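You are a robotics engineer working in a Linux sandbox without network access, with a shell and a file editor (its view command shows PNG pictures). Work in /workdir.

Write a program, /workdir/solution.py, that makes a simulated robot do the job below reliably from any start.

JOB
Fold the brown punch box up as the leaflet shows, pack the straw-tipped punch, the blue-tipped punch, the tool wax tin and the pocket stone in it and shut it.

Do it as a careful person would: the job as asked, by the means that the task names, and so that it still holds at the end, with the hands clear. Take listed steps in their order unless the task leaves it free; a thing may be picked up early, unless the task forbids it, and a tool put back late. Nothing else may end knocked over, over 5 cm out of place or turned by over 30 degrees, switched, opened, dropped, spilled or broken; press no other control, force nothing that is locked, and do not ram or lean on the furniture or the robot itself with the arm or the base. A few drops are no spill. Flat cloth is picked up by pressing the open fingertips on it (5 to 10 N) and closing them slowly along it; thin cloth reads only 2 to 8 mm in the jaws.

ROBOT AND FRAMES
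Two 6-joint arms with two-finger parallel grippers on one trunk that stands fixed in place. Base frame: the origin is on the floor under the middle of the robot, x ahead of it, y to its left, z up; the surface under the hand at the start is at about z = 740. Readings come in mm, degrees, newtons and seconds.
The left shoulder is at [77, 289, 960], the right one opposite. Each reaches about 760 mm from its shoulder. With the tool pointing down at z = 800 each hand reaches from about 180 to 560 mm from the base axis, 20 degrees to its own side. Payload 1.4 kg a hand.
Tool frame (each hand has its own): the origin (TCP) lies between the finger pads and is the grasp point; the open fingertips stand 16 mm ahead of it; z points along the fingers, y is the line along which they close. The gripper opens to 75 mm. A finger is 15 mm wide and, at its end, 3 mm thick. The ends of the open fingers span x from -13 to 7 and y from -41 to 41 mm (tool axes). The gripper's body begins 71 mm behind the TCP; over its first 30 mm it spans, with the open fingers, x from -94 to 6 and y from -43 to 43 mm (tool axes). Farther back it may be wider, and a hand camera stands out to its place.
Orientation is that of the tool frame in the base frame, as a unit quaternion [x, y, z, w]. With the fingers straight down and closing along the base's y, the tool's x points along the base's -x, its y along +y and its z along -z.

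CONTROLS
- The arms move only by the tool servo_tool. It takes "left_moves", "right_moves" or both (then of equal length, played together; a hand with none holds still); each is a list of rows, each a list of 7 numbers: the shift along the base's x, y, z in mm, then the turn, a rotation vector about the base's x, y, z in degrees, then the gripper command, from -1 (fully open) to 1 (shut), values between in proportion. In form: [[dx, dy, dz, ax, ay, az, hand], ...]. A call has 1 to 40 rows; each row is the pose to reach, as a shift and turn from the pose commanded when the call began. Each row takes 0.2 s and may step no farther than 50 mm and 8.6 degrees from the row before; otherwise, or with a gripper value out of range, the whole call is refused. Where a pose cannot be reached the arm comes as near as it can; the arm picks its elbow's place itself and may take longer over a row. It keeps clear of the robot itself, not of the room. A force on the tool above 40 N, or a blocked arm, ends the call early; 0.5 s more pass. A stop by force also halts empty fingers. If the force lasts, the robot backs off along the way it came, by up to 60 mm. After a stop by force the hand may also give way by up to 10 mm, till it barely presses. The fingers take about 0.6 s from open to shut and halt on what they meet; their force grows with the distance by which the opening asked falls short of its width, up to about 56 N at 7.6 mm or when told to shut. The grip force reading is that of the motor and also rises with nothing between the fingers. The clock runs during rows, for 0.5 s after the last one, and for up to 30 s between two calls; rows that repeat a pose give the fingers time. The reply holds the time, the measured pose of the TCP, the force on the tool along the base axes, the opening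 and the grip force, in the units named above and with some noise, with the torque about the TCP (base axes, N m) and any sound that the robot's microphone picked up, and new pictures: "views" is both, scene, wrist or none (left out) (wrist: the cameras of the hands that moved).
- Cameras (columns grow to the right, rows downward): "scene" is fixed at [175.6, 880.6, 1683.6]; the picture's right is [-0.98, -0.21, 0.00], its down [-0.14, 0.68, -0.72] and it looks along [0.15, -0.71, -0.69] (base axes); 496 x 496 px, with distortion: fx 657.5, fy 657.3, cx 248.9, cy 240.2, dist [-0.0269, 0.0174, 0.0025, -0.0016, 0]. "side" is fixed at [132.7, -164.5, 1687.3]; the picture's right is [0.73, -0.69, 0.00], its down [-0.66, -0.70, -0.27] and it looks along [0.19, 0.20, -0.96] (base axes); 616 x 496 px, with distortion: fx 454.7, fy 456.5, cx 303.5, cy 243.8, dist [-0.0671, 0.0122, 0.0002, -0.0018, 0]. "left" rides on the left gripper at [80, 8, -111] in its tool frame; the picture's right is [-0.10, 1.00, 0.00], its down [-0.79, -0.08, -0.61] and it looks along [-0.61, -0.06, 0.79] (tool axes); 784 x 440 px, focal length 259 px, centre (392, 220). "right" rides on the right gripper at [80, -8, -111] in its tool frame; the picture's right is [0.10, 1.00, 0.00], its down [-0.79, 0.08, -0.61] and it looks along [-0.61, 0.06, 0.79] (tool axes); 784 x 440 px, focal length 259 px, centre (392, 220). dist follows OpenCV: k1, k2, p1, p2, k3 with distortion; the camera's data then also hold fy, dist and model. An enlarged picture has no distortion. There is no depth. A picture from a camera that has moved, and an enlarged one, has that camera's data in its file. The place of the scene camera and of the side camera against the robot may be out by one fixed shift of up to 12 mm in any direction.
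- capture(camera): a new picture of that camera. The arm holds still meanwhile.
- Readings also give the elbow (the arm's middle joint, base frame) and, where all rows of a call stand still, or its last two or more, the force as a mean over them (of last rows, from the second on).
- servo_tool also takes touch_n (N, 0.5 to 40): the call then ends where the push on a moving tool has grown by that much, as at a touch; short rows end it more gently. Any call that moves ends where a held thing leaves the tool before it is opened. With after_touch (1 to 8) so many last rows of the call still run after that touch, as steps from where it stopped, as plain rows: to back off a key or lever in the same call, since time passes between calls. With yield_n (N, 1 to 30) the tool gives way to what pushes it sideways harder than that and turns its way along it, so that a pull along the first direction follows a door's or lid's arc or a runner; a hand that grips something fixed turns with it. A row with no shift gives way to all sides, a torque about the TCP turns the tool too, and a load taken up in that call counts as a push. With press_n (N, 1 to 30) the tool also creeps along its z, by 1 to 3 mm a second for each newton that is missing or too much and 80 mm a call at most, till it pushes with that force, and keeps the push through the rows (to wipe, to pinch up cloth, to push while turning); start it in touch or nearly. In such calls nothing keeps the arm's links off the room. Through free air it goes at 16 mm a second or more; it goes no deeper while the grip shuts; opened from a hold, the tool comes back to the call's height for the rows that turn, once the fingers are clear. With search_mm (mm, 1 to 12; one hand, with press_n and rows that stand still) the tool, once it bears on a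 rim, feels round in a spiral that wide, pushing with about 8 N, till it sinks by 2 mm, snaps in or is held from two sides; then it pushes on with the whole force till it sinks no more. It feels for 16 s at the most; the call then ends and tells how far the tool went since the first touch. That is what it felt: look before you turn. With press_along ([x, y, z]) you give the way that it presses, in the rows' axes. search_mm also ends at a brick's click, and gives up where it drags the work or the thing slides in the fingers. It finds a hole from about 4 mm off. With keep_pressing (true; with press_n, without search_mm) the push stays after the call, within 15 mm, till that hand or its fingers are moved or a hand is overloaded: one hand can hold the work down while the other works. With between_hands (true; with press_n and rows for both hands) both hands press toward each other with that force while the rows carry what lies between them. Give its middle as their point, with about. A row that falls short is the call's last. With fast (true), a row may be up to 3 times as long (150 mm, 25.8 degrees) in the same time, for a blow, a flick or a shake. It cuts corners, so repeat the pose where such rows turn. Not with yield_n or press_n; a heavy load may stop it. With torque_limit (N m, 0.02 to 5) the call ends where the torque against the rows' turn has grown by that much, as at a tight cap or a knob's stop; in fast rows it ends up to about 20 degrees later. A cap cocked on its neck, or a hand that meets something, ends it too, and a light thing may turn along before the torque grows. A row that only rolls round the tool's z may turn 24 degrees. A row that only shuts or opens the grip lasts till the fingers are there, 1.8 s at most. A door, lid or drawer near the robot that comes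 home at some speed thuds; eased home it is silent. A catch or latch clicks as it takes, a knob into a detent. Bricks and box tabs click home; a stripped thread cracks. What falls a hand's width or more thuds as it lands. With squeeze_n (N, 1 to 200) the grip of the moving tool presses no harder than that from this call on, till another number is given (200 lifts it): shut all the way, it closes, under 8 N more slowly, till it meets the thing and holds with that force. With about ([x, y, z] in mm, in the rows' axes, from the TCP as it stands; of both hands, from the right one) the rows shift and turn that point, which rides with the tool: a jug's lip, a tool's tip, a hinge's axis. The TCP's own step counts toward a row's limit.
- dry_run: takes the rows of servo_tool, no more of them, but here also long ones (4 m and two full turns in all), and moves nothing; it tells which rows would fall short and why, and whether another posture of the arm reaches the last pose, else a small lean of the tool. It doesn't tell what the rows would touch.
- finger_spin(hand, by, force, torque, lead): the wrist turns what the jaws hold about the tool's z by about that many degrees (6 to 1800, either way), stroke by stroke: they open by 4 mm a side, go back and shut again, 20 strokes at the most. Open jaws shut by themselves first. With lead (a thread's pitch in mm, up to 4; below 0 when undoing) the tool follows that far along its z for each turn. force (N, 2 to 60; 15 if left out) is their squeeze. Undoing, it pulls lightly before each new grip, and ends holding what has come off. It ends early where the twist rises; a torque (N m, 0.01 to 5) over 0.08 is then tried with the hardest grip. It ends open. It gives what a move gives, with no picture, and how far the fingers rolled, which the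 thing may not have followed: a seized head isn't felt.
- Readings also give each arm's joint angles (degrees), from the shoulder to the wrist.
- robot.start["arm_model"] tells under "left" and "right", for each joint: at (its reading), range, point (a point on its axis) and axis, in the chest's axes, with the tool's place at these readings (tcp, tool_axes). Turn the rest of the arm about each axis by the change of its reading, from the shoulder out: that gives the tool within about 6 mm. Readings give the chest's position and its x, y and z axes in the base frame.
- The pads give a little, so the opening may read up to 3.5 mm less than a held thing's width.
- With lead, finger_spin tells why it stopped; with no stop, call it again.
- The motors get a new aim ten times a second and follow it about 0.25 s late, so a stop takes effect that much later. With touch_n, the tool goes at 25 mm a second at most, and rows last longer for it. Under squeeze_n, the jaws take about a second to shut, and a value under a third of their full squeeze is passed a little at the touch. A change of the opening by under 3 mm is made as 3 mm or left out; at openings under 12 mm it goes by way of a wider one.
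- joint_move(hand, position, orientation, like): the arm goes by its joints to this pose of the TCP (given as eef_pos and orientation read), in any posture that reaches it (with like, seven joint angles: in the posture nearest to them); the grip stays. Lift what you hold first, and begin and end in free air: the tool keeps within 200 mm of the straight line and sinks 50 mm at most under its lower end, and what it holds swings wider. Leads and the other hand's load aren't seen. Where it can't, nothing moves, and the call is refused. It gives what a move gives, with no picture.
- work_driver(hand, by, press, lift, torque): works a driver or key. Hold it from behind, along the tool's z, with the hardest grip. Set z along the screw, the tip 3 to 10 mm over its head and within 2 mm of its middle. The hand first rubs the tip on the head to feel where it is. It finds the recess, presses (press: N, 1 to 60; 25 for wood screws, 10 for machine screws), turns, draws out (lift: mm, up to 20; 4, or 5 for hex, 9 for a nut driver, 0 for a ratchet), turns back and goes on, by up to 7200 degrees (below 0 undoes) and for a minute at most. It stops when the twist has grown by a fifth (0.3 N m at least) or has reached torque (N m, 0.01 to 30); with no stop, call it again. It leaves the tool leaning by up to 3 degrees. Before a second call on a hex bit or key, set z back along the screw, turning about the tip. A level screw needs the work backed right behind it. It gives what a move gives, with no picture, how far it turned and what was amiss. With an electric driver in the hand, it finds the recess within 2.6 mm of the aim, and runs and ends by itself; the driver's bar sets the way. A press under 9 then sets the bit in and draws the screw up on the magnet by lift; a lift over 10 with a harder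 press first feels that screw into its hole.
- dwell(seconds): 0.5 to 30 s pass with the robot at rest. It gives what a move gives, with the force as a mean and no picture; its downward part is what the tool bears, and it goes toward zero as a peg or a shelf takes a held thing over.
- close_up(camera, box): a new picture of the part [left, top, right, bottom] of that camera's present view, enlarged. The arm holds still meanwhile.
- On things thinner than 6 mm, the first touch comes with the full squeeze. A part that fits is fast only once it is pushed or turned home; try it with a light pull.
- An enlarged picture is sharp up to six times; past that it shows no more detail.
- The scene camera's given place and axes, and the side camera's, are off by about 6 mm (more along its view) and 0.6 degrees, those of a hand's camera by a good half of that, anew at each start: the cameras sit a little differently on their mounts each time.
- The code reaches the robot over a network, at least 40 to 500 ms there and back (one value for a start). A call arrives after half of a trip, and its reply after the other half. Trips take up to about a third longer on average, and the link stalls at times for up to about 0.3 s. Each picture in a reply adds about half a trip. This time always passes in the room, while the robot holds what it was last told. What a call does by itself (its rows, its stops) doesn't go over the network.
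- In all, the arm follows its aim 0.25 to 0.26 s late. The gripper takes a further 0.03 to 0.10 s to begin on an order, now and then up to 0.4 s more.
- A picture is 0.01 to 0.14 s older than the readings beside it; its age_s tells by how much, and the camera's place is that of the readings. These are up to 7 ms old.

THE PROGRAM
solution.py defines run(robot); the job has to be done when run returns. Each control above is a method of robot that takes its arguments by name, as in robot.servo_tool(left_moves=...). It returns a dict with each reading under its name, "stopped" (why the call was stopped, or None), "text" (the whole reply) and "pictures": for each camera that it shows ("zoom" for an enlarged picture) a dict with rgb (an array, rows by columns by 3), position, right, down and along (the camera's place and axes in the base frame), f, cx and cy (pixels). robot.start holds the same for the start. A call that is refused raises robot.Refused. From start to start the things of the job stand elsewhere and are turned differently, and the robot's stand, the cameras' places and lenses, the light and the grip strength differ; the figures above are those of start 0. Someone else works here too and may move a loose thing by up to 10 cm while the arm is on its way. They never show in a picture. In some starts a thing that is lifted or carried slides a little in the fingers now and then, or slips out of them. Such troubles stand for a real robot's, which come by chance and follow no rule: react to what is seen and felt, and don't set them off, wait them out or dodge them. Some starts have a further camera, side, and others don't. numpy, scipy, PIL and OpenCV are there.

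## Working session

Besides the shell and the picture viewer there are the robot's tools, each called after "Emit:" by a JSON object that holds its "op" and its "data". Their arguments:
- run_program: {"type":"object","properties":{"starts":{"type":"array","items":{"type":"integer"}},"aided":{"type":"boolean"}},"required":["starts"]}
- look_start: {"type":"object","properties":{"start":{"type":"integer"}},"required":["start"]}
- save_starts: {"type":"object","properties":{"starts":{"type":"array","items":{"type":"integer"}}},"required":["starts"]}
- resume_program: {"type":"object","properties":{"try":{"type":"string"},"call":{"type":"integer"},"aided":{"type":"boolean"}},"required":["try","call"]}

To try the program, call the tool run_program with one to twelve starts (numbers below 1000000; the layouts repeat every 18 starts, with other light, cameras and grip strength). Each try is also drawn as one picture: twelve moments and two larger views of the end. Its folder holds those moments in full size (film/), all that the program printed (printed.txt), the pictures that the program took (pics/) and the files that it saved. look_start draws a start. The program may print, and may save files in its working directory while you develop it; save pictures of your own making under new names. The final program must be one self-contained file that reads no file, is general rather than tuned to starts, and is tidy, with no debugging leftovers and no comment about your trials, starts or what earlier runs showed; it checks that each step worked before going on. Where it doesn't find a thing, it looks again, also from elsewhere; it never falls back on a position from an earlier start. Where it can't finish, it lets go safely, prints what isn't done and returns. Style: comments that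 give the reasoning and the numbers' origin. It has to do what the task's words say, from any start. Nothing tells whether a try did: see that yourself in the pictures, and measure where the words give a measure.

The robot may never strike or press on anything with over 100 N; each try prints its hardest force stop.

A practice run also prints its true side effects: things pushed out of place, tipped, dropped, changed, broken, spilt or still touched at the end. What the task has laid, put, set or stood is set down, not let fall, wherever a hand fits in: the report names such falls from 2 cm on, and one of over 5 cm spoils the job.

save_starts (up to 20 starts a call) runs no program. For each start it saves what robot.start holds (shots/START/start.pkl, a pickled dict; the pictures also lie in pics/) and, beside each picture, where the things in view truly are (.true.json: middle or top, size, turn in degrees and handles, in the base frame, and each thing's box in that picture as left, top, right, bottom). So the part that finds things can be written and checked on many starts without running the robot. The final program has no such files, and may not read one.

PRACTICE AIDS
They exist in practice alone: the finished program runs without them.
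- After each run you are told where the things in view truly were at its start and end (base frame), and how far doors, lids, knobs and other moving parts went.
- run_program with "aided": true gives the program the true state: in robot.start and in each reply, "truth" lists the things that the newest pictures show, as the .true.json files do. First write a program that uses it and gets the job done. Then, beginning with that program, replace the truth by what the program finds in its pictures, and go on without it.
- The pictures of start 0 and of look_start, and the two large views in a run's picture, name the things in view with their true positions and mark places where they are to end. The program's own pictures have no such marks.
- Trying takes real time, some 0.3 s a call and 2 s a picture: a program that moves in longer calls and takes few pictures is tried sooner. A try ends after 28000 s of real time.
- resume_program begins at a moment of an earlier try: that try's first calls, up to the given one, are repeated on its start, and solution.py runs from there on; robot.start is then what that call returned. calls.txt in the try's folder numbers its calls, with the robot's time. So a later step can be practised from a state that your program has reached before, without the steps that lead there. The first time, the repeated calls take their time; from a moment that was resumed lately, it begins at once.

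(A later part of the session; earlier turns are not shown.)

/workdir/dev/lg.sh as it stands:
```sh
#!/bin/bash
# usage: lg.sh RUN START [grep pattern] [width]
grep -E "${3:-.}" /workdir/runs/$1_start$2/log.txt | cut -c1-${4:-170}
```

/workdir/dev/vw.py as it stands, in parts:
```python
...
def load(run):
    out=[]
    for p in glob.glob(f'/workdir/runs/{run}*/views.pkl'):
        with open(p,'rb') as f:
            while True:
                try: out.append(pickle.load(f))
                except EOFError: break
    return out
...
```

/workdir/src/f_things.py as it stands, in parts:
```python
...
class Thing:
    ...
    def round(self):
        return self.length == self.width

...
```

Emit:
{"op": "run_program", "data": {"starts": [12,13,14,15,16,17,1,5,8], "aided": true}}

```text
start 12: the program ran to its end; ended at 1194 s after 611 calls; force stops 0; side effects: none; picture: runs/077_start12/film.png
truly, at the start (base frame, mm): brown punch box middle [435.0, 44.0, 741.0], turned -120.0 degrees; straw-tipped punch middle [377.0, 244.0, 749.0], turned -98.0 degrees; brown punch box inside top [437.0, 44.0, 743.0], turned -120.0 degrees; blue-tipped punch middle [513.0, 215.0, 748.0], turned -127.0 degrees; tool wax tin middle [560.0, -234.0, 749.0], turned -25.0 degrees; pocket stone middle [476.0, -237.0, 748.0], turned 93.0 degrees; folded blue t-shirt middle [490.0, 558.0, 769.0], turned -89.0 degrees; folded blue t-shirt middle [486.0, 548.0, 749.0], turned -91.0 degrees; brown punch box left front ear middle [408.0, 175.0, 741.0], turned to -0.0 degrees (shut 90.0, open 0.0); brown punch box inner wall middle [316.0, 114.0, 741.0], turned to 0.0 degrees (shut 90.0, open 0.0)
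truly, at the end (base frame, mm): brown punch box middle [394.0, -51.0, 741.0], turned -1.0 degrees; straw-tipped punch middle [395.0, -3.0, 752.0], turned 175.0 degrees; brown punch box inside top [394.0, -50.0, 743.0], turned -1.0 degrees; blue-tipped punch middle [395.0, -27.0, 751.0], turned -14.0 degrees; tool wax tin middle [356.0, -69.0, 752.0], turned 33.0 degrees; pocket stone middle [418.0, -81.0, 751.0], turned 178.0 degrees; brown punch box wall top middle [392.0, -112.0, 787.0], turned to 83.1 degrees (shut 90.0, open 0.0); brown punch box front wall middle [392.0, -116.0, 764.0], turned to 89.4 degrees (shut 90.0, open 0.0); brown punch box inner wall middle [392.0, -108.0, 765.0], turned to 95.9 degrees (shut 90.0, open 0.0); brown punch box lid flap middle [392.0, -104.0, 762.0], turned to 83.7 degrees (shut 90.0, open 0.0); brown punch box right front ear middle [440.0, -113.0, 764.0], turned to 89.6 degrees (shut 90.0, open 0.0); brown punch box left front ear middle [344.0, -111.0, 764.0], turned to 89.6 degrees (shut 90.0, open 0.0); brown punch box back wall middle [395.0, 14.0, 764.0], turned to 87.4 degrees (shut 90.0, open 0.0); brown punch box lid middle [394.0, -44.0, 783.0], turned to 95.8 degrees (shut 90.0, open 0.0); brown punch box left back ear middle [344.0, 11.0, 764.0], turned to 89.4 degrees (shut 90.0, open 0.0); brown punch box right back ear middle [446.0, 8.0, 764.0], turned to 89.4 degrees (shut 90.0, open 0.0)
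truly, parts that move: brown punch box left front ear turns from 90 (shut) to 0 (open) degrees: -0 at the start, -73.9 to 152.2 on the way, 89.6 at the end; brown punch box inner wall turns from 90 (shut) to 0 (open) degrees: 0 at the start, 0 to 110.6 on the way, 95.9 at the end; brown punch box wall top turns from 90 (shut) to 0 (open) degrees: -0 at the start, -0 to 98.2 on the way, 83.1 at the end; brown punch box front wall turns from 90 (shut) to 0 (open) degrees: -0 at the start, -0 to 90.6 on the way, 89.4 at the end; brown punch box right side turns from 90 (shut) to 0 (open) degrees: -0 at the start, -0 to 158.4 on the way, 89.9 at the end; brown punch box right back ear turns from 90 (shut) to 0 (open) degrees: 0 at the start, -70.9 to 156.7 on the way, 89.4 at the end; brown punch box right front ear turns from 90 (shut) to 0 (open) degrees: -0 at the start, -70.9 to 145.8 on the way, 89.6 at the end; brown punch box left side turns from 90 (shut) to 0 (open) degrees: -0 at the start, -0 to 159.4 on the way, 90 at the end
FINISHED 611

start 13: the program ran to its end; ended at 1079 s after 605 calls; force stops 0; side effects: none; picture: runs/077_start13/film.png
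truly, at the start (base frame, mm): brown punch box middle [360.0, -50.0, 741.0], turned -93.0 degrees; straw-tipped punch middle [471.0, 128.0, 749.0], turned -31.0 degrees; brown punch box inside top [361.0, -50.0, 743.0], turned -93.0 degrees; blue-tipped punch middle [395.0, 243.0, 748.0], turned -146.0 degrees; tool wax tin middle [406.0, -231.0, 749.0], turned -53.0 degrees; pocket stone middle [499.0, -212.0, 748.0], turned -100.0 degrees; brown punch box right side middle [354.0, -149.0, 741.0], turned to -0.0 degrees (shut 90.0, open 0.0); brown punch box left front ear middle [276.0, 54.0, 741.0], turned to -0.0 degrees (shut 90.0, open 0.0); brown punch box left side middle [365.0, 49.0, 741.0], turned to -0.0 degrees (shut 90.0, open 0.0); brown punch box right back ear middle [440.0, -154.0, 741.0], turned to 0.0 degrees (shut 90.0, open 0.0); brown punch box right front ear middle [265.0, -144.0, 741.0], turned to -0.0 degrees (shut 90.0, open 0.0); brown punch box left back ear middle [451.0, 44.0, 741.0], turned to 0.0 degrees (shut 90.0, open 0.0); brown punch box front wall middle [273.0, -45.0, 741.0], turned to -0.0 degrees (shut 90.0, open 0.0); brown punch box back wall middle [446.0, -55.0, 741.0], turned to -0.0 degrees (shut 90.0, open 0.0); brown punch box wall top middle [247.0, -44.0, 741.0], turned to -0.0 degrees (shut 90.0, open 0.0); brown punch box inner wall middle [222.0, -42.0, 741.0], turned to -0.0 degrees (shut 90.0, open 0.0)
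truly, at the end (base frame, mm): brown punch box middle [388.0, -52.0, 741.0], turned -2.0 degrees; straw-tipped punch middle [389.0, -7.0, 752.0], turned -2.0 degrees; brown punch box inside top [388.0, -50.0, 743.0], turned -2.0 degrees; tool wax tin middle [349.0, -71.0, 752.0], turned 6.0 degrees; pocket stone middle [412.0, -81.0, 751.0], turned -1.0 degrees; brown punch box wall top middle [387.0, -113.0, 787.0], turned to 81.9 degrees (shut 90.0, open 0.0); brown punch box front wall middle [386.0, -116.0, 764.0], turned to 89.4 degrees (shut 90.0, open 0.0); brown punch box inner wall middle [387.0, -109.0, 765.0], turned to 97.1 degrees (shut 90.0, open 0.0); brown punch box lid flap middle [387.0, -105.0, 762.0], turned to 83.7 degrees (shut 90.0, open 0.0); brown punch box right front ear middle [435.0, -114.0, 764.0], turned to 89.6 degrees (shut 90.0, open 0.0); brown punch box left front ear middle [339.0, -112.0, 764.0], turned to 89.6 degrees (shut 90.0, open 0.0); brown punch box back wall middle [390.0, 13.0, 764.0], turned to 87.4 degrees (shut 90.0, open 0.0); brown punch box lid middle [388.0, -45.0, 783.0], turned to 95.8 degrees (shut 90.0, open 0.0); brown punch box left back ear middle [339.0, 10.0, 764.0], turned to 89.4 degrees (shut 90.0, open 0.0); brown punch box right side middle [465.0, -54.0, 764.0], turned to 89.8 degrees (shut 90.0, open 0.0); brown punch box right lid wing middle [461.0, -49.0, 766.0], turned to 87.9 degrees (shut 90.0, open 0.0)
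truly, parts that move: brown punch box right side turns from 90 (shut) to 0 (open) degrees: -0 at the start, -0.1 to 159.1 on the way, 89.8 at the end; brown punch box left front ear turns from 90 (shut) to 0 (open) degrees: -0 at the start, -73.8 to 151.6 on the way, 89.6 at the end; brown punch box left side turns from 90 (shut) to 0 (open) degrees: -0 at the start, -0 to 159.3 on the way, 89.8 at the end; brown punch box right back ear turns from 90 (shut) to 0 (open) degrees: 0 at the start, -73.1 to 157.5 on the way, 89.4 at the end; brown punch box right front ear turns from 90 (shut) to 0 (open) degrees: -0 at the start, -73.2 to 146.4 on the way, 89.6 at the end; brown punch box left back ear turns from 90 (shut) to 0 (open) degrees: 0 at the start, -73.7 to 167.3 on the way, 89.4 at the end; brown punch box front wall turns from 90 (shut) to 0 (open) degrees: -0 at the start, -0 to 90.6 on the way, 89.4 at the end; brown punch box back wall turns from 90 (shut) to 0 (open) degrees: -0 at the start, -0.6 to 90.9 on the way, 87.4 at the end
FINISHED 605

start 14: the program ran to its end; ended at 607 s after 331 calls; force stops 1, the hardest at 40 N; side effects: none; picture: runs/077_start14/film.png
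truly, at the start (base frame, mm): brown punch box middle [348.0, -24.0, 741.0], turned -81.0 degrees; straw-tipped punch middle [258.0, 225.0, 749.0], turned -104.0 degrees; brown punch box inside top [349.0, -24.0, 743.0], turned -81.0 degrees; blue-tipped punch middle [464.0, 286.0, 748.0], turned -177.0 degrees; tool wax tin middle [366.0, -336.0, 749.0], turned -104.0 degrees; pocket stone middle [438.0, -200.0, 748.0], turned -123.0 degrees; brown punch box left side middle [332.0, 74.0, 741.0], turned to -0.0 degrees (shut 90.0, open 0.0); brown punch box right front ear middle [275.0, -136.0, 741.0], turned to -0.0 degrees (shut 90.0, open 0.0); brown punch box right side middle [363.0, -122.0, 741.0], turned to -0.0 degrees (shut 90.0, open 0.0); brown punch box left front ear middle [244.0, 60.0, 741.0], turned to -0.0 degrees (shut 90.0, open 0.0); brown punch box left back ear middle [417.0, 87.0, 741.0], turned to 0.0 degrees (shut 90.0, open 0.0); brown punch box front wall middle [262.0, -37.0, 741.0], turned to -0.0 degrees (shut 90.0, open 0.0); brown punch box wall top middle [236.0, -41.0, 741.0], turned to -0.0 degrees (shut 90.0, open 0.0); brown punch box inner wall middle [211.0, -45.0, 741.0], turned to 0.0 degrees (shut 90.0, open 0.0); brown punch box right back ear middle [448.0, -108.0, 741.0], turned to 0.0 degrees (shut 90.0, open 0.0); brown punch box back wall middle [433.0, -10.0, 741.0], turned to -0.0 degrees (shut 90.0, open 0.0)
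truly, at the end (base frame, mm): brown punch box middle [388.0, -52.0, 741.0], turned 1.0 degrees; straw-tipped punch middle [258.0, 225.0, 749.0], turned -104.0 degrees; brown punch box inside top [387.0, -50.0, 743.0], turned 1.0 degrees; blue-tipped punch middle [466.0, 340.0, 748.0], turned -180.0 degrees; tool wax tin middle [346.0, -348.0, 749.0], turned -104.0 degrees; pocket stone middle [526.0, -216.0, 748.0], turned -89.0 degrees; brown punch box inner wall middle [390.0, -190.0, 742.0], turned to -0.0 degrees (shut 90.0, open 0.0); brown punch box left front ear middle [341.0, -118.0, 763.0], turned to 81.8 degrees (shut 90.0, open 0.0); brown punch box lid middle [384.0, 116.0, 742.0], turned to -0.1 degrees (shut 90.0, open 0.0); brown punch box wall top middle [390.0, -165.0, 742.0], turned to 0.2 degrees (shut 90.0, open 0.0); brown punch box right front ear middle [460.0, -117.0, 777.0], turned to 78.0 degrees (shut 90.0, open 0.0); brown punch box front wall middle [389.0, -139.0, 742.0], turned to 0.1 degrees (shut 90.0, open 0.0); brown punch box lid flap middle [383.0, 193.0, 742.0], turned to -0.0 degrees (shut 90.0, open 0.0); brown punch box right lid wing middle [473.0, 121.0, 742.0], turned to 0.1 degrees (shut 90.0, open 0.0); brown punch box left lid wing middle [296.0, 117.0, 742.0], turned to 0.1 degrees (shut 90.0, open 0.0); brown punch box back wall middle [386.0, 35.0, 742.0], turned to 0.1 degrees (shut 90.0, open 0.0)
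truly, parts that move: brown punch box left side turns from 90 (shut) to 0 (open) degrees: -0 at the start, -0 to 158.8 on the way, 92 at the end; brown punch box right front ear turns from 90 (shut) to 0 (open) degrees: -0 at the start, -57.4 to 145.4 on the way, 78 at the end; brown punch box right side turns from 90 (shut) to 0 (open) degrees: -0 at the start, -0 to 154.3 on the way, 47.8 at the end; brown punch box left front ear turns from 90 (shut) to 0 (open) degrees: -0 at the start, -72 to 145.6 on the way, 81.8 at the end; brown punch box left back ear turns from 90 (shut) to 0 (open) degrees: 0 at the start, -72 to 168.5 on the way, 95.2 at the end; brown punch box front wall turns from 90 (shut) to 0 (open) degrees: -0 at the start, -0 to 0.4 on the way, 0.1 at the end; brown punch box wall top turns from 90 (shut) to 0 (open) degrees: -0 at the start, -0 to 0.2 on the way, 0.2 at the end; brown punch box inner wall turns from 90 (shut) to 0 (open) degrees: 0 at the start, 0 to 0 on the way, -0 at the end
FAILED Unfinished('squaring the sides') 331

start 15: the program ran to its end; ended at 1170 s after 595 calls; force stops 0; side effects: none; picture: runs/077_start15/film.png
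truly, at the start (base frame, mm): brown punch box middle [301.0, -8.0, 741.0], turned -71.0 degrees; straw-tipped punch middle [444.0, 206.0, 749.0], turned -34.0 degrees; brown punch box inside top [303.0, -7.0, 743.0], turned -71.0 degrees; blue-tipped punch middle [329.0, 235.0, 748.0], turned -35.0 degrees; tool wax tin middle [246.0, -263.0, 749.0], turned 73.0 degrees; pocket stone middle [592.0, -139.0, 748.0], turned 175.0 degrees; brown punch box right side middle [334.0, -101.0, 741.0], turned to -0.0 degrees (shut 90.0, open 0.0); brown punch box right front ear middle [250.0, -131.0, 741.0], turned to -0.0 degrees (shut 90.0, open 0.0); brown punch box right back ear middle [415.0, -72.0, 741.0], turned to 0.0 degrees (shut 90.0, open 0.0); brown punch box left back ear middle [349.0, 114.0, 741.0], turned to 0.0 degrees (shut 90.0, open 0.0); brown punch box front wall middle [219.0, -37.0, 741.0], turned to -0.0 degrees (shut 90.0, open 0.0); brown punch box wall top middle [195.0, -45.0, 741.0], turned to -0.0 degrees (shut 90.0, open 0.0); brown punch box left lid wing middle [433.0, 133.0, 741.0], turned to 0.0 degrees (shut 90.0, open 0.0); brown punch box back wall middle [383.0, 21.0, 741.0], turned to -0.0 degrees (shut 90.0, open 0.0); brown punch box inner wall middle [171.0, -54.0, 741.0], turned to -0.0 degrees (shut 90.0, open 0.0); brown punch box left side middle [268.0, 86.0, 741.0], turned to -0.0 degrees (shut 90.0, open 0.0)
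truly, at the end (base frame, mm): brown punch box middle [386.0, -52.0, 741.0], turned 0.0 degrees; straw-tipped punch middle [388.0, -2.0, 752.0], turned 1.0 degrees; brown punch box inside top [386.0, -50.0, 743.0], turned 0.0 degrees; blue-tipped punch middle [389.0, -29.0, 751.0], turned -11.0 degrees; tool wax tin middle [349.0, -78.0, 752.0], turned 162.0 degrees; pocket stone middle [409.0, -78.0, 751.0], turned 180.0 degrees; brown punch box wall top middle [386.0, -113.0, 787.0], turned to 81.7 degrees (shut 90.0, open 0.0); brown punch box front wall middle [386.0, -116.0, 764.0], turned to 89.4 degrees (shut 90.0, open 0.0); brown punch box inner wall middle [386.0, -109.0, 765.0], turned to 97.3 degrees (shut 90.0, open 0.0); brown punch box lid flap middle [386.0, -105.0, 762.0], turned to 83.7 degrees (shut 90.0, open 0.0); brown punch box right front ear middle [434.0, -113.0, 764.0], turned to 89.6 degrees (shut 90.0, open 0.0); brown punch box left front ear middle [338.0, -113.0, 764.0], turned to 89.6 degrees (shut 90.0, open 0.0); brown punch box back wall middle [386.0, 13.0, 764.0], turned to 87.4 degrees (shut 90.0, open 0.0); brown punch box lid middle [386.0, -45.0, 783.0], turned to 95.8 degrees (shut 90.0, open 0.0); brown punch box left back ear middle [335.0, 9.0, 764.0], turned to 89.4 degrees (shut 90.0, open 0.0); brown punch box right back ear middle [438.0, 9.0, 764.0], turned to 89.4 degrees (shut 90.0, open 0.0)
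truly, parts that move: brown punch box right side turns from 90 (shut) to 0 (open) degrees: -0 at the start, -0.1 to 158.5 on the way, 89.8 at the end; brown punch box right front ear turns from 90 (shut) to 0 (open) degrees: -0 at the start, -71 to 147.5 on the way, 89.6 at the end; brown punch box right back ear turns from 90 (shut) to 0 (open) degrees: 0 at the start, -70.9 to 158.2 on the way, 89.4 at the end; brown punch box left back ear turns from 90 (shut) to 0 (open) degrees: 0 at the start, -75.6 to 170.7 on the way, 89.4 at the end; brown punch box front wall turns from 90 (shut) to 0 (open) degrees: -0 at the start, -0 to 90.6 on the way, 89.4 at the end; brown punch box wall top turns from 90 (shut) to 0 (open) degrees: -0 at the start, -0 to 98.2 on the way, 81.7 at the end; brown punch box left lid wing turns from 90 (shut) to 0 (open) degrees: 0 at the start, -1 to 159.6 on the way, 88.7 at the end; brown punch box back wall turns from 90 (shut) to 0 (open) degrees: -0 at the start, -0.9 to 91 on the way, 87.4 at the end
FINISHED 595

start 16: the program ran to its end; ended at 1059 s after 620 calls; force stops 1, the hardest at 40 N; side effects: none; picture: runs/077_start16/film.png
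truly, at the start (base frame, mm): brown punch box middle [371.0, 84.0, 741.0], turned -95.0 degrees; straw-tipped punch middle [403.0, 232.0, 749.0], turned 152.0 degrees; brown punch box inside top [373.0, 84.0, 743.0], turned -95.0 degrees; blue-tipped punch middle [270.0, 324.0, 748.0], turned -121.0 degrees; tool wax tin middle [257.0, -226.0, 749.0], turned 173.0 degrees; pocket stone middle [438.0, -207.0, 748.0], turned 178.0 degrees; brown punch box left front ear middle [291.0, 190.0, 741.0], turned to -0.0 degrees (shut 90.0, open 0.0); brown punch box left side middle [380.0, 183.0, 741.0], turned to -0.0 degrees (shut 90.0, open 0.0); brown punch box right side middle [362.0, -15.0, 741.0], turned to -0.0 degrees (shut 90.0, open 0.0); brown punch box right front ear middle [274.0, -7.0, 741.0], turned to -0.0 degrees (shut 90.0, open 0.0); brown punch box front wall middle [285.0, 92.0, 741.0], turned to -0.0 degrees (shut 90.0, open 0.0); brown punch box wall top middle [259.0, 94.0, 741.0], turned to -0.0 degrees (shut 90.0, open 0.0); brown punch box left back ear middle [466.0, 175.0, 741.0], turned to 0.0 degrees (shut 90.0, open 0.0); brown punch box right back ear middle [448.0, -23.0, 741.0], turned to 0.0 degrees (shut 90.0, open 0.0); brown punch box inner wall middle [234.0, 96.0, 741.0], turned to 0.0 degrees (shut 90.0, open 0.0); brown punch box back wall middle [458.0, 76.0, 741.0], turned to -0.0 degrees (shut 90.0, open 0.0)
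truly, at the end (base frame, mm): brown punch box middle [391.0, -51.0, 741.0], turned -1.0 degrees; straw-tipped punch middle [386.0, -2.0, 752.0], turned 177.0 degrees; brown punch box inside top [391.0, -49.0, 743.0], turned -1.0 degrees; blue-tipped punch middle [391.0, -28.0, 751.0], turned 170.0 degrees; tool wax tin middle [352.0, -70.0, 752.0], turned -129.0 degrees; brown punch box wall top middle [390.0, -112.0, 787.0], turned to 82.5 degrees (shut 90.0, open 0.0); brown punch box front wall middle [390.0, -115.0, 764.0], turned to 89.4 degrees (shut 90.0, open 0.0); brown punch box inner wall middle [390.0, -108.0, 765.0], turned to 96.5 degrees (shut 90.0, open 0.0); brown punch box lid flap middle [390.0, -104.0, 762.0], turned to 83.7 degrees (shut 90.0, open 0.0); brown punch box right front ear middle [438.0, -113.0, 764.0], turned to 89.6 degrees (shut 90.0, open 0.0); brown punch box left front ear middle [342.0, -111.0, 764.0], turned to 89.6 degrees (shut 90.0, open 0.0); brown punch box back wall middle [393.0, 14.0, 764.0], turned to 87.4 degrees (shut 90.0, open 0.0); brown punch box lid middle [391.0, -44.0, 783.0], turned to 95.8 degrees (shut 90.0, open 0.0); brown punch box left back ear middle [341.0, 11.0, 764.0], turned to 89.4 degrees (shut 90.0, open 0.0); brown punch box right back ear middle [443.0, 9.0, 764.0], turned to 89.4 degrees (shut 90.0, open 0.0); brown punch box right side middle [468.0, -52.0, 764.0], turned to 90.0 degrees (shut 90.0, open 0.0)
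truly, parts that move: brown punch box left front ear turns from 90 (shut) to 0 (open) degrees: -0 at the start, -71.1 to 148.3 on the way, 89.6 at the end; brown punch box left side turns from 90 (shut) to 0 (open) degrees: -0 at the start, -0 to 158.5 on the way, 90 at the end; brown punch box right side turns from 90 (shut) to 0 (open) degrees: -0 at the start, -0 to 158.8 on the way, 90 at the end; brown punch box right front ear turns from 90 (shut) to 0 (open) degrees: -0 at the start, -71.9 to 145 on the way, 89.6 at the end; brown punch box front wall turns from 90 (shut) to 0 (open) degrees: -0 at the start, -0 to 90.6 on the way, 89.4 at the end; brown punch box wall top turns from 90 (shut) to 0 (open) degrees: -0 at the start, -0 to 98.1 on the way, 82.5 at the end; brown punch box left back ear turns from 90 (shut) to 0 (open) degrees: 0 at the start, -71 to 169.1 on the way, 89.4 at the end; brown punch box right back ear turns from 90 (shut) to 0 (open) degrees: 0 at the start, -71.8 to 156.8 on the way, 89.4 at the end
FINISHED 620

start 17: the program ran to its end; ended at 1140 s after 631 calls; force stops 0; side effects: none; picture: runs/077_start17/film.png
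truly, at the start (base frame, mm): brown punch box middle [391.0, 21.0, 741.0], turned 80.0 degrees; straw-tipped punch middle [244.0, 219.0, 749.0], turned -109.0 degrees; brown punch box inside top [389.0, 22.0, 743.0], turned 80.0 degrees; blue-tipped punch middle [487.0, 304.0, 748.0], turned -128.0 degrees; tool wax tin middle [250.0, -133.0, 749.0], turned -96.0 degrees; pocket stone middle [332.0, -217.0, 748.0], turned 40.0 degrees; brown punch box left back ear middle [289.0, -61.0, 741.0], turned to 0.0 degrees (shut 90.0, open 0.0); brown punch box left side middle [373.0, -76.0, 741.0], turned to -0.0 degrees (shut 90.0, open 0.0); brown punch box right back ear middle [323.0, 134.0, 741.0], turned to 0.0 degrees (shut 90.0, open 0.0); brown punch box right side middle [408.0, 119.0, 741.0], turned to -0.0 degrees (shut 90.0, open 0.0); brown punch box right lid wing middle [238.0, 138.0, 741.0], turned to 0.0 degrees (shut 90.0, open 0.0); brown punch box back wall middle [305.0, 36.0, 741.0], turned to -0.0 degrees (shut 90.0, open 0.0); brown punch box left lid wing middle [207.0, -36.0, 741.0], turned to 0.0 degrees (shut 90.0, open 0.0); brown punch box left front ear middle [461.0, -92.0, 741.0], turned to -0.0 degrees (shut 90.0, open 0.0); brown punch box lid middle [225.0, 51.0, 741.0], turned to -0.0 degrees (shut 90.0, open 0.0); brown punch box front wall middle [476.0, 6.0, 741.0], turned to -0.0 degrees (shut 90.0, open 0.0)
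truly, at the end (base frame, mm): brown punch box middle [388.0, -45.0, 741.0], turned 0.0 degrees; straw-tipped punch middle [386.0, 3.0, 752.0], turned 179.0 degrees; brown punch box inside top [388.0, -43.0, 743.0], turned 0.0 degrees; blue-tipped punch middle [389.0, -23.0, 751.0], turned -12.0 degrees; tool wax tin middle [351.0, -65.0, 752.0], turned -37.0 degrees; pocket stone middle [415.0, -74.0, 751.0], turned 180.0 degrees; brown punch box wall top middle [387.0, -106.0, 787.0], turned to 82.3 degrees (shut 90.0, open 0.0); brown punch box front wall middle [387.0, -109.0, 764.0], turned to 89.4 degrees (shut 90.0, open 0.0); brown punch box inner wall middle [387.0, -102.0, 765.0], turned to 96.7 degrees (shut 90.0, open 0.0); brown punch box lid flap middle [387.0, -97.0, 762.0], turned to 83.7 degrees (shut 90.0, open 0.0); brown punch box right front ear middle [435.0, -106.0, 764.0], turned to 89.6 degrees (shut 90.0, open 0.0); brown punch box left front ear middle [339.0, -105.0, 764.0], turned to 89.6 degrees (shut 90.0, open 0.0); brown punch box back wall middle [388.0, 20.0, 764.0], turned to 87.4 degrees (shut 90.0, open 0.0); brown punch box lid middle [388.0, -38.0, 783.0], turned to 95.8 degrees (shut 90.0, open 0.0); brown punch box left back ear middle [337.0, 17.0, 764.0], turned to 89.4 degrees (shut 90.0, open 0.0); brown punch box right back ear middle [439.0, 16.0, 764.0], turned to 89.4 degrees (shut 90.0, open 0.0)
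truly, parts that move: brown punch box left back ear turns from 90 (shut) to 0 (open) degrees: 0 at the start, -74.5 to 170 on the way, 89.4 at the end; brown punch box left side turns from 90 (shut) to 0 (open) degrees: -0 at the start, -0.1 to 159.5 on the way, 89.9 at the end; brown punch box right back ear turns from 90 (shut) to 0 (open) degrees: 0 at the start, -74.7 to 160.9 on the way, 89.4 at the end; brown punch box right side turns from 90 (shut) to 0 (open) degrees: -0 at the start, -0 to 159.6 on the way, 90 at the end; brown punch box right lid wing turns from 90 (shut) to 0 (open) degrees: 0 at the start, -0.4 to 156.7 on the way, 87.7 at the end; brown punch box back wall turns from 90 (shut) to 0 (open) degrees: -0 at the start, -1.4 to 91 on the way, 87.4 at the end; brown punch box left lid wing turns from 90 (shut) to 0 (open) degrees: 0 at the start, 0 to 158.2 on the way, 87.7 at the end; brown punch box left front ear turns from 90 (shut) to 0 (open) degrees: -0 at the start, -74.5 to 150.2 on the way, 89.6 at the end
FINISHED 631

start 1: the program ran to its end; ended at 1150 s after 650 calls; force stops 0; side effects: none; picture: runs/077_start1/film.png
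truly, at the start (base frame, mm): brown punch box middle [443.0, -48.0, 741.0], turned 121.0 degrees; straw-tipped punch middle [244.0, 222.0, 749.0], turned -102.0 degrees; brown punch box inside top [441.0, -49.0, 743.0], turned 121.0 degrees; blue-tipped punch middle [465.0, 229.0, 748.0], turned -28.0 degrees; tool wax tin middle [358.0, -374.0, 749.0], turned 83.0 degrees; pocket stone middle [450.0, -241.0, 748.0], turned -89.0 degrees; brown punch box right side middle [392.0, 37.0, 741.0], turned to -0.0 degrees (shut 90.0, open 0.0); brown punch box right back ear middle [318.0, -7.0, 741.0], turned to 0.0 degrees (shut 90.0, open 0.0); brown punch box right front ear middle [469.0, 82.0, 741.0], turned to -0.0 degrees (shut 90.0, open 0.0); brown punch box lid middle [298.0, -134.0, 741.0], turned to -0.0 degrees (shut 90.0, open 0.0); brown punch box right lid wing middle [250.0, -60.0, 741.0], turned to 0.0 degrees (shut 90.0, open 0.0); brown punch box lid flap middle [232.0, -174.0, 741.0], turned to 0.0 degrees (shut 90.0, open 0.0); brown punch box left lid wing middle [341.0, -212.0, 741.0], turned to 0.0 degrees (shut 90.0, open 0.0); brown punch box back wall middle [368.0, -93.0, 741.0], turned to -0.0 degrees (shut 90.0, open 0.0); brown punch box left back ear middle [419.0, -177.0, 741.0], turned to 0.0 degrees (shut 90.0, open 0.0); brown punch box front wall middle [517.0, -4.0, 741.0], turned to -0.0 degrees (shut 90.0, open 0.0)
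truly, at the end (base frame, mm): brown punch box middle [397.0, -52.0, 741.0], turned -1.0 degrees; straw-tipped punch middle [396.0, -4.0, 752.0], turned 176.0 degrees; brown punch box inside top [397.0, -50.0, 743.0], turned -1.0 degrees; blue-tipped punch middle [397.0, -28.0, 751.0], turned -13.0 degrees; tool wax tin middle [357.0, -71.0, 752.0], turned 143.0 degrees; pocket stone middle [422.0, -82.0, 751.0], turned -1.0 degrees; brown punch box wall top middle [396.0, -113.0, 787.0], turned to 81.9 degrees (shut 90.0, open 0.0); brown punch box front wall middle [396.0, -116.0, 764.0], turned to 89.4 degrees (shut 90.0, open 0.0); brown punch box inner wall middle [396.0, -109.0, 765.0], turned to 97.1 degrees (shut 90.0, open 0.0); brown punch box lid flap middle [396.0, -104.0, 762.0], turned to 83.7 degrees (shut 90.0, open 0.0); brown punch box right front ear middle [444.0, -113.0, 764.0], turned to 89.6 degrees (shut 90.0, open 0.0); brown punch box left front ear middle [348.0, -111.0, 764.0], turned to 89.6 degrees (shut 90.0, open 0.0); brown punch box back wall middle [398.0, 14.0, 764.0], turned to 87.4 degrees (shut 90.0, open 0.0); brown punch box lid middle [397.0, -44.0, 783.0], turned to 95.8 degrees (shut 90.0, open 0.0); brown punch box left back ear middle [347.0, 10.0, 764.0], turned to 89.4 degrees (shut 90.0, open 0.0); brown punch box right back ear middle [449.0, 8.0, 764.0], turned to 89.4 degrees (shut 90.0, open 0.0)
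truly, parts that move: brown punch box right side turns from 90 (shut) to 0 (open) degrees: -0 at the start, -0.1 to 159 on the way, 90.2 at the end; brown punch box right back ear turns from 90 (shut) to 0 (open) degrees: 0 at the start, -72.7 to 164.3 on the way, 89.4 at the end; brown punch box right front ear turns from 90 (shut) to 0 (open) degrees: -0 at the start, -72.8 to 146.1 on the way, 89.6 at the end; brown punch box lid turns from 90 (shut) to 0 (open) degrees: -0 at the start, -0 to 95.8 on the way, 95.8 at the end; brown punch box right lid wing turns from 90 (shut) to 0 (open) degrees: 0 at the start, -0.5 to 160.1 on the way, 88.2 at the end; brown punch box lid flap turns from 90 (shut) to 0 (open) degrees: 0 at the start, -16.5 to 120.8 on the way, 83.7 at the end; brown punch box left lid wing turns from 90 (shut) to 0 (open) degrees: 0 at the start, 0 to 159.7 on the way, 88 at the end; brown punch box back wall turns from 90 (shut) to 0 (open) degrees: -0 at the start, -0.5 to 91 on the way, 87.4 at the end
FINISHED 650

start 5: the program ran to its end; ended at 1125 s after 654 calls; force stops 0; side effects: none; picture: runs/077_start5/film.png
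truly, at the start (base frame, mm): brown punch box middle [508.0, -148.0, 741.0], turned 55.0 degrees; straw-tipped punch middle [411.0, 84.0, 749.0], turned 12.0 degrees; brown punch box inside top [506.0, -147.0, 743.0], turned 55.0 degrees; blue-tipped punch middle [547.0, 95.0, 748.0], turned -145.0 degrees; tool wax tin middle [525.0, -419.0, 749.0], turned 170.0 degrees; pocket stone middle [440.0, -368.0, 748.0], turned 64.0 degrees; folded blue t-shirt middle [540.0, 458.0, 769.0], turned -89.0 degrees; folded blue t-shirt middle [536.0, 448.0, 749.0], turned -91.0 degrees; brown punch box right lid wing middle [418.0, 22.0, 741.0], turned to 0.0 degrees (shut 90.0, open 0.0)
truly, at the end (base frame, mm): brown punch box middle [393.0, -54.0, 741.0], turned -2.0 degrees; straw-tipped punch middle [388.0, -6.0, 752.0], turned 177.0 degrees; brown punch box inside top [394.0, -52.0, 743.0], turned -2.0 degrees; blue-tipped punch middle [392.0, -33.0, 751.0], turned -10.0 degrees; tool wax tin middle [353.0, -71.0, 752.0], turned -129.0 degrees; pocket stone middle [416.0, -84.0, 751.0], turned -2.0 degrees; brown punch box wall top middle [391.0, -114.0, 787.0], turned to 81.4 degrees (shut 90.0, open 0.0); brown punch box front wall middle [391.0, -118.0, 764.0], turned to 89.4 degrees (shut 90.0, open 0.0); brown punch box inner wall middle [391.0, -111.0, 765.0], turned to 97.6 degrees (shut 90.0, open 0.0); brown punch box lid flap middle [391.0, -106.0, 762.0], turned to 83.7 degrees (shut 90.0, open 0.0); brown punch box right front ear middle [439.0, -116.0, 764.0], turned to 89.6 degrees (shut 90.0, open 0.0); brown punch box left front ear middle [343.0, -112.0, 764.0], turned to 89.6 degrees (shut 90.0, open 0.0); brown punch box back wall middle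 [396.0, 12.0, 764.0], turned to 87.4 degrees (shut 90.0, open 0.0); brown punch box lid middle [394.0, -46.0, 783.0], turned to 95.8 degrees (shut 90.0, open 0.0); brown punch box left back ear middle [345.0, 9.0, 764.0], turned to 89.4 degrees (shut 90.0, open 0.0); brown punch box right back ear middle [447.0, 5.0, 764.0], turned to 89.4 degrees (shut 90.0, open 0.0)
truly, parts that move: brown punch box right lid wing turns from 90 (shut) to 0 (open) degrees: 0 at the start, -0.1 to 158.3 on the way, 87.8 at the end; brown punch box left back ear turns from 90 (shut) to 0 (open) degrees: 0 at the start, -72.5 to 172 on the way, 89.4 at the end; brown punch box left side turns from 90 (shut) to 0 (open) degrees: -0 at the start, -0.1 to 159 on the way, 90.2 at the end; brown punch box back wall turns from 90 (shut) to 0 (open) degrees: -0 at the start, -0.7 to 91 on the way, 87.4 at the end; brown punch box left lid wing turns from 90 (shut) to 0 (open) degrees: 0 at the start, -0.3 to 157.6 on the way, 87.7 at the end; brown punch box right back ear turns from 90 (shut) to 0 (open) degrees: 0 at the start, -76.4 to 157.5 on the way, 89.4 at the end; brown punch box lid turns from 90 (shut) to 0 (open) degrees: -0 at the start, -0 to 95.9 on the way, 95.8 at the end; brown punch box lid flap turns from 90 (shut) to 0 (open) degrees: 0 at the start, -15.6 to 116.5 on the way, 83.7 at the end
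FINISHED 654

start 8: the program ran to its end; ended at 1176 s after 629 calls; force stops 0; side effects: none; picture: runs/077_start8/film.png
truly, at the start (base frame, mm): brown punch box middle [432.0, 108.0, 741.0], turned 109.0 degrees; straw-tipped punch middle [285.0, 329.0, 749.0], turned 34.0 degrees; brown punch box inside top [430.0, 108.0, 743.0], turned 109.0 degrees; blue-tipped punch middle [279.0, 236.0, 748.0], turned -18.0 degrees; tool wax tin middle [378.0, -185.0, 749.0], turned -155.0 degrees; pocket stone middle [458.0, -149.0, 748.0], turned -146.0 degrees; brown punch box right side middle [399.0, 202.0, 741.0], turned to -0.0 degrees (shut 90.0, open 0.0); brown punch box right back ear middle [318.0, 173.0, 741.0], turned to 0.0 degrees (shut 90.0, open 0.0); brown punch box right front ear middle [483.0, 231.0, 741.0], turned to -0.0 degrees (shut 90.0, open 0.0); brown punch box back wall middle [350.0, 80.0, 741.0], turned to -0.0 degrees (shut 90.0, open 0.0); brown punch box right lid wing middle [241.0, 135.0, 741.0], turned to 0.0 degrees (shut 90.0, open 0.0); brown punch box front wall middle [514.0, 137.0, 741.0], turned to -0.0 degrees (shut 90.0, open 0.0); brown punch box wall top middle [538.0, 146.0, 741.0], turned to -0.0 degrees (shut 90.0, open 0.0); brown punch box lid middle [273.0, 52.0, 741.0], turned to -0.0 degrees (shut 90.0, open 0.0); brown punch box inner wall middle [562.0, 154.0, 741.0], turned to 0.0 degrees (shut 90.0, open 0.0); brown punch box left side middle [465.0, 15.0, 741.0], turned to -0.0 degrees (shut 90.0, open 0.0)
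truly, at the end (base frame, mm): brown punch box middle [389.0, -49.0, 741.0], turned -2.0 degrees; straw-tipped punch middle [396.0, 0.0, 752.0], turned -2.0 degrees; brown punch box inside top [389.0, -48.0, 743.0], turned -2.0 degrees; blue-tipped punch middle [392.0, -25.0, 751.0], turned -13.0 degrees; tool wax tin middle [352.0, -66.0, 752.0], turned -96.0 degrees; pocket stone middle [411.0, -78.0, 751.0], turned -3.0 degrees; brown punch box wall top middle [387.0, -110.0, 787.0], turned to 83.2 degrees (shut 90.0, open 0.0); brown punch box front wall middle [387.0, -114.0, 764.0], turned to 89.4 degrees (shut 90.0, open 0.0); brown punch box inner wall middle [387.0, -106.0, 765.0], turned to 95.8 degrees (shut 90.0, open 0.0); brown punch box lid flap middle [388.0, -102.0, 762.0], turned to 83.7 degrees (shut 90.0, open 0.0); brown punch box right front ear middle [435.0, -112.0, 764.0], turned to 89.6 degrees (shut 90.0, open 0.0); brown punch box left front ear middle [339.0, -109.0, 764.0], turned to 89.6 degrees (shut 90.0, open 0.0); brown punch box back wall middle [391.0, 16.0, 764.0], turned to 87.4 degrees (shut 90.0, open 0.0); brown punch box lid middle [390.0, -42.0, 783.0], turned to 95.8 degrees (shut 90.0, open 0.0); brown punch box left back ear middle [340.0, 13.0, 764.0], turned to 89.4 degrees (shut 90.0, open 0.0); brown punch box right back ear middle [442.0, 10.0, 764.0], turned to 89.4 degrees (shut 90.0, open 0.0)
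truly, parts that move: brown punch box right side turns from 90 (shut) to 0 (open) degrees: -0 at the start, -0.1 to 159.6 on the way, 89.9 at the end; brown punch box right back ear turns from 90 (shut) to 0 (open) degrees: 0 at the start, -74.6 to 159.6 on the way, 89.4 at the end; brown punch box right front ear turns from 90 (shut) to 0 (open) degrees: -0 at the start, -74.7 to 145.8 on the way, 89.6 at the end; brown punch box back wall turns from 90 (shut) to 0 (open) degrees: -0 at the start, -0.4 to 90.9 on the way, 87.4 at the end; brown punch box right lid wing turns from 90 (shut) to 0 (open) degrees: 0 at the start, 0 to 158.2 on the way, 87.7 at the end; brown punch box front wall turns from 90 (shut) to 0 (open) degrees: -0 at the start, -0.2 to 90.5 on the way, 89.4 at the end; brown punch box wall top turns from 90 (shut) to 0 (open) degrees: -0 at the start, -0 to 98.2 on the way, 83.2 at the end; brown punch box lid turns from 90 (shut) to 0 (open) degrees: -0 at the start, -0.1 to 95.8 on the way, 95.8 at the end
FINISHED 629
```

```bash
cd /workdir; dev/lg.sh 077 14 . 190 | sed -n '/raising the right side #0/,$p' | grep -v '^  File\|^    ' | head -60; for s in 12 13 15 16 17 1 5 8; do echo "== $s moves: $(dev/lg.sh 077 $s 'MARK moving' | wc -l)"; dev/lg.sh 077 $s '!!|trying|FAIL |#[1-9]|False|=[-0-9]+[-+](9|[1-9][0-9])' 170 | grep -v 'MARK moving' | grep -v -E 'heard.*click' | grep -v 'bw=87'; done
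```

```text
MARK raising the right side #0 call 99 t 157.5
MARK moving the box #0 call 100 t 158.6
  103 drag/glance ok n155 0.95 d[-12.8  -2.9  -0.9] 
  111 persist/look ok n429 0.95 d[-11.8  -2.7  -0.5] 
  114 pin/glance ok n168 0.83 d[-13.3  -3.1  -0.5] 
  117 pry/glance ok n132 0.97 d[-12.1  -2.2  -0.4] 
  127 raise_side/glance ok n139 0.95 d[-12.8  -0.5  -0.6] rs=36-1
  147 persist/look ok n533 0.98 d[-13.1  -2.   -0.8] rs=91-1 rfe=-28-2 rbe=-28+1
MARK raising the left side #0 call 148 t 241.5
  150 pin/glance ok n198 0.98 d[-13.7  -1.5  -0.7] 
  154 pry/glance ok n137 0.94 d[-12.1  -2.4  -0.5] 
  167 raise_side/glance ok n151 0.91 d[-13.3  -6.1  -0.8] ls=45-1
  188 persist/look ok n609 0.97 d[-12.4  -3.8  -0.6] ls=93-0 lfe=-38-4 lbe=-38-0
MARK folding the back ears #0 call 189 t 311.7
MARK moving the box #0 call 190 t 312.8
  194 pinch/glance ok n251 0.95 d[-13.2  -2.3  -0.7] 
  205 persist/look ok n656 0.97 d[-11.7  -4.3  -0.5] 
  207 pin/glance ok n323 0.90 d[-11.2  -4.6  -0.6] 
  212 push_ear/glance ok n215 0.73 d[-8.8 -3.9 -0.3] 
  220 push_ear/glance ok n326 0.94 d[-12.4  -4.4  -0.1] rs=79-1 rbe=88+4
  230 persist/look ok n656 0.96 d[-12.6  -4.5  -0.5] ls=82-1 lbe=95-1 rs=80-1 rbe=88-1
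MARK folding the front ears #0 call 231 t 406.2
  235 pin/glance ok n303 0.96 d[-11.9  -3.6  -0.5] 
  238 push_ear/glance ok n241 0.74 d[-8.9 -5.4 -0.5] 
  244 push_ear/glance ok n242 0.96 d[-12.6  -2.9  -0.4] rs=77+2 rfe=82-0
  253 persist/look ok n665 0.96 d[-12.9  -4.9  -0.5] ls=79-1 lfe=82+1 rs=77-0 rfe=82+0
MARK squaring the sides #0 call 254 t 468.1
  256 pin/glance ok n259 0.97 d[-14.4  -4.8  -0.8] 
  !! 261 servo_tool [] stopped in row 12 (right hand): the force on the tool passed its limit at 40 N (the readings are from after the stop); the commanded pose is now the measured one
squaring the sides: stopped in row 12 (right hand): the force on the tool passed its limit at 40 N (the readings are from after the stop); the commanded pose is now the measured one; trying 
  270 persist/look ok n740 0.97 d[-11.5  -4.4  -0.5] ls=92-1
MARK squaring the sides #1 call 271 t 497.2
  273 pin/glance ok n275 0.96 d[-13.3  -4.2  -0.6] 
  289 persist/look ok n617 0.83 d[-11.3  -4.5  -0.4] ls=92-2 rs=48+18
MARK squaring the sides #2 call 290 t 532.9
  294 pin/glance ok n259 0.93 d[-11.5  -2.4  -0.4] rs=48+18
  310 persist/look ok n618 0.83 d[-11.2  -4.2  -1. ] ls=92-1 rs=48+17
MARK squaring the sides #3 call 311 t 570.5
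  314 pin/glance ok n258 0.91 d[-11.7  -3.8  -1. ] rs=48+17
  331 persist/look ok n615 0.83 d[-12.2  -5.3  -0.8] ls=92-1 rs=48+17 rfe=78+6
Traceback (most recent call last):
g_bench.Unfinished: squaring the sides
FAILED Unfinished('squaring the sides')
END 331 [388. -52.  91.] ls=92 lfe=82 lbe=95 rs=48 rfe=78 rbe=88 cpu 56 real 662
== 12 moves: 5
  233 push_ear/glance ok n323 0.90 d[-3.8 -1.4 -0. ] rs=81-1 rbe=89+26
== 13 moves: 5
  241 push_ear/glance ok n318 0.91 d[-0.   0.6  1.5] lfe=-40-4 rs=82-1 rbe=89+11
== 15 moves: 5
  205 push_ear/glance ok n310 0.89 d[ 1.3 -1.9 -0.2] rs=82-2 rbe=90+15
== 16 moves: 5
locking the front wall: stopped in row 12 (right hand): the force on the tool passed its limit at 40 N (the readings are from after the stop); the commanded pose is now t
== 17 moves: 8
  !! 125 servo_tool [] stopped in row 4 (left hand): the arm was blocked (hand on something outside); the commanded pose is now the measured one
moving the box: stopped in row 4 (left hand): the arm was blocked (hand on something outside); the commanded pose is now the measured one; trying again
  !! 129 servo_tool ['right hand out of reach, approached as far as the arm can: row 4 (row 4: the arm would meet the other arm; short by 13.0 mm and 0.0 degrees)'] None
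  275 push_ear/glance ok n307 0.87 d[ 0.8 -6.9 -0.4] rs=83-2 rbe=91+12
  296 push_ear/glance ok n231 0.91 d[ 0.9 -3.1 -0.4] rs=81+0 rfe=82+9
== 1 moves: 9
  !! 135 servo_tool ['left hand out of reach, approached as far as the arm can: row 3 (row 3: the arm would meet the other arm; short by 5.0 mm and 3.0 degrees)'] None
  !! 136 servo_tool [] stopped in row 1 (left hand): the arm was blocked (hand on something outside); the commanded pose is now the measured one
moving the box: stopped in row 1 (left hand): the arm was blocked (hand on something outside); the commanded pose is now the measured one; trying again
  !! 140 servo_tool ['right hand out of reach, approached as far as the arm can: row 3 (row 3: the arm would meet the other arm; short by 4.0 mm and 0.0 degrees)', 'the r
  !! 141 servo_tool ['right hand out of reach, approached as far as the arm can: row 1 (row 1: the arm would meet the other arm; short by 8.0 mm and 0.0 degrees)', 'the r
== 5 moves: 8
  134 persist/look FAIL n8 0.02 d[-33.7  33.2 -36.1] 
  203 persist/look ok n510 0.96 d[-8.8  6.6  0.4] rs=94-3 rfe=-42-9 rbe=-42+2
  276 push_ear/glance ok n324 0.93 d[-6.5  2.2  0.9] rs=83-10 rbe=89+26
== 8 moves: 9
  126 persist/look FAIL n8 0.02 d[-10.7  29.7 -20.6] 
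  274 push_ear/glance ok n321 0.88 d[-0.4 -1.6  0.6] rs=82-2 rbe=90+25
```

```bash
cd /workdir; dev/lg.sh 077 16 . 200 | sed -n '/locking the front wall #0/,/raising the back/p'; for s in 17 1 5 8; do echo == $s; dev/lg.sh 077 $s . 130 | sed -n '/raising the right side #0/,/pry/p' | grep -v MARK; done; cat > dev/t22.py <<'F'
from vw import *
for run in ('077_start17','077_start1/','077_start5','077_start8'):
    print(run,[tuple(np.round(r[4].place).astype(int).tolist()) for r in load(run.rstrip('/') if run[-1]!='/' else '077_start1/../077_start1') if r[5].startswith('drag')])
F
sed -i "s#runs/{run}\*/views.pkl')#runs/{run}/views.pkl' if '_start' in run else f'/workdir/runs/{run}*/views.pkl')#" dev/vw.py; cd dev; python3 - <<'F'
from vw import *
for s in (17,1,5,8):
    print(s,[tuple(np.round(r[4].place).astype(int).tolist()) for r in load(f'077_start{s}') if r[5].startswith('drag')])
F
```

```text
MARK locking the front wall #0 call 287 t 512.2
  294 pinch/glance ok n228 0.96 d[-1.6  1.2 -0.7] 
  306 pin/glance ok n205 0.88 d[-3.9  0.1  0.4] fw=2+4
  !! 317 servo_tool ['heard: click, click'] stopped in row 12 (right hand): the force on the tool passed its limit at 40 N (the readings are from after the stop); the commanded pose is now the measure
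locking the front wall: stopped in row 12 (right hand): the force on the tool passed its limit at 40 N (the readings are from after the stop); the commanded pose is now the measured one; trying again
  327 persist/look ok n658 0.93 d[-4.   2.3 -0.1] fw=89+0 wt=82+2 iw=96-2
MARK raising the back wall #0 call 328 t 582.7
== 17
  121 drag/glance ok n189 0.95 d[ 0.5 -3.8 -0.2] 
  !! 125 servo_tool [] stopped in row 4 (left hand): the arm was blocked (hand on something outside); the commanded pose is now th
moving the box: stopped in row 4 (left hand): the arm was blocked (hand on something outside); the commanded pose is now the measu
  !! 129 servo_tool ['right hand out of reach, approached as far as the arm can: row 4 (row 4: the arm would meet the other arm; s
  133 persist/look ok n432 0.96 d[ 1.  -5.3  0.2] 
  137 drag/glance ok n184 0.99 d[ 2.3 -6.9 -0. ] 
  146 persist/look ok n523 0.94 d[-0.5 -5.4 -0.3] 
  150 drag/glance ok n180 0.97 d[-1.6 -5.2 -0.1] 
  160 persist/look ok n486 0.95 d[-0.2 -5.9 -0.9] 
  163 drag/glance ok n162 0.97 d[ 0.8 -5.3 -0.6] 
  173 persist/look ok n406 0.94 d[-0.3 -4.4  0.1] 
  175 pin/glance ok n137 0.79 d[-2.1 -5.4 -0.2] 
  178 pry/glance ok n119 0.90 d[-0.8 -4.2  0. ] 
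== 1
  117 drag/glance ok n183 0.94 d[-10.5   4.    0.5] 
  127 persist/look ok n436 0.96 d[-9.1  1.8  0.3] 
  132 drag/glance ok n185 0.95 d[-8.6  3.1  0.4] 
  !! 135 servo_tool ['left hand out of reach, approached as far as the arm can: row 3 (row 3: the arm would meet the other arm; sh
  !! 136 servo_tool [] stopped in row 1 (left hand): the arm was blocked (hand on something outside); the commanded pose is now th
moving the box: stopped in row 1 (left hand): the arm was blocked (hand on something outside); the commanded pose is now the measu
  !! 140 servo_tool ['right hand out of reach, approached as far as the arm can: row 3 (row 3: the arm would meet the other arm; s
  !! 141 servo_tool ['right hand out of reach, approached as far as the arm can: row 1 (row 1: the arm would meet the other arm; s
  145 persist/look ok n449 0.97 d[-8.9  1.3  0.1] 
  150 drag/glance ok n179 0.99 d[-9.8  0.5  0.2] 
  158 persist/look ok n543 0.97 d[-11.3   1.7   0.6] 
  163 drag/glance ok n179 0.98 d[-9.7  1.5  0.6] 
  173 persist/look ok n490 0.96 d[-11.8   1.3   0.6] 
  178 drag/glance ok n169 0.98 d[-8.2  1.8  0.8] 
  187 persist/look ok n422 0.97 d[-10.9   2.6   0.3] 
  189 pin/glance ok n152 0.85 d[-12.8   0.7   0.1] 
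  194 pry/glance ok n133 0.96 d[-11.    2.7   0.2] 
== 5
  109 drag/glance ok n174 0.87 d[-3.6  8.7  1.4] 
  119 persist/look ok n483 0.95 d[-6.7  5.5  0.7] 
  124 drag/glance ok n180 0.97 d[-5.2  3.6  0.6] 
  134 persist/look FAIL n8 0.02 d[-33.7  33.2 -36.1] 
  134 persist/look ok n563 0.91 R d[-7.2  5.9  1.4] 
  138 drag/glance ok n175 0.94 d[-6.2  3.8  1.4] 
  148 persist/look ok n487 0.95 d[-8.1  3.4  0.4] 
  153 drag/glance ok n168 0.97 d[-5.   2.3  0.4] 
  165 persist/look ok n422 0.96 d[-9.2  5.6  0.7] 
  167 pin/glance ok n167 0.84 d[-10.7   3.8   0.5] 
  170 pry/glance ok n129 0.91 d[-8.4  5.8  0.7] 
== 8
  103 drag/glance ok n185 0.94 d[-2.7 -0.1  1. ] 
  112 persist/look ok n413 0.96 d[-1.2 -0.4  0.9] 
  117 drag/glance ok n170 0.95 d[ 2.3 -4.1  0.3] 
  126 persist/look FAIL n8 0.02 d[-10.7  29.7 -20.6] 
  126 persist/look ok n409 0.89 R d[-1.  -2.2  0.2] 
  131 drag/glance ok n160 0.90 d[-2.2  0.4  0.2] 
  140 persist/look ok n457 0.88 d[-1.7 -2.3  0.2] 
  145 drag/glance ok n176 0.96 d[-1.5 -3.5  0.1] 
  156 persist/look ok n491 0.94 d[-3.2 -1.9  0.3] 
  161 drag/glance ok n157 0.97 d[ 0.8 -3.2  0.4] 
  169 persist/look ok n408 0.92 d[-3.8 -0.8  0.2] 
  173 pin/glance ok n167 0.82 d[-4.7 -1.5  0.1] 
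  177 pry/glance ok n132 0.89 d[-4.1 -0.9  0.2] 
17 [(391, 21, 170), (388, -33, 118), (371, -39, 86), (353, -43, 52)]
1 [(443, -48, -149), (426, -46, 162), (401, -40, 117), (383, -46, 85), (361, -50, 51)]
5 [(508, -148, 145), (395, -54, 105), (384, -81, 88), (359, -51, 49)]
8 [(432, 108, -161), (419, 25, 152), (411, -78, 131), (396, -42, 106), (352, -50, 52)]
```

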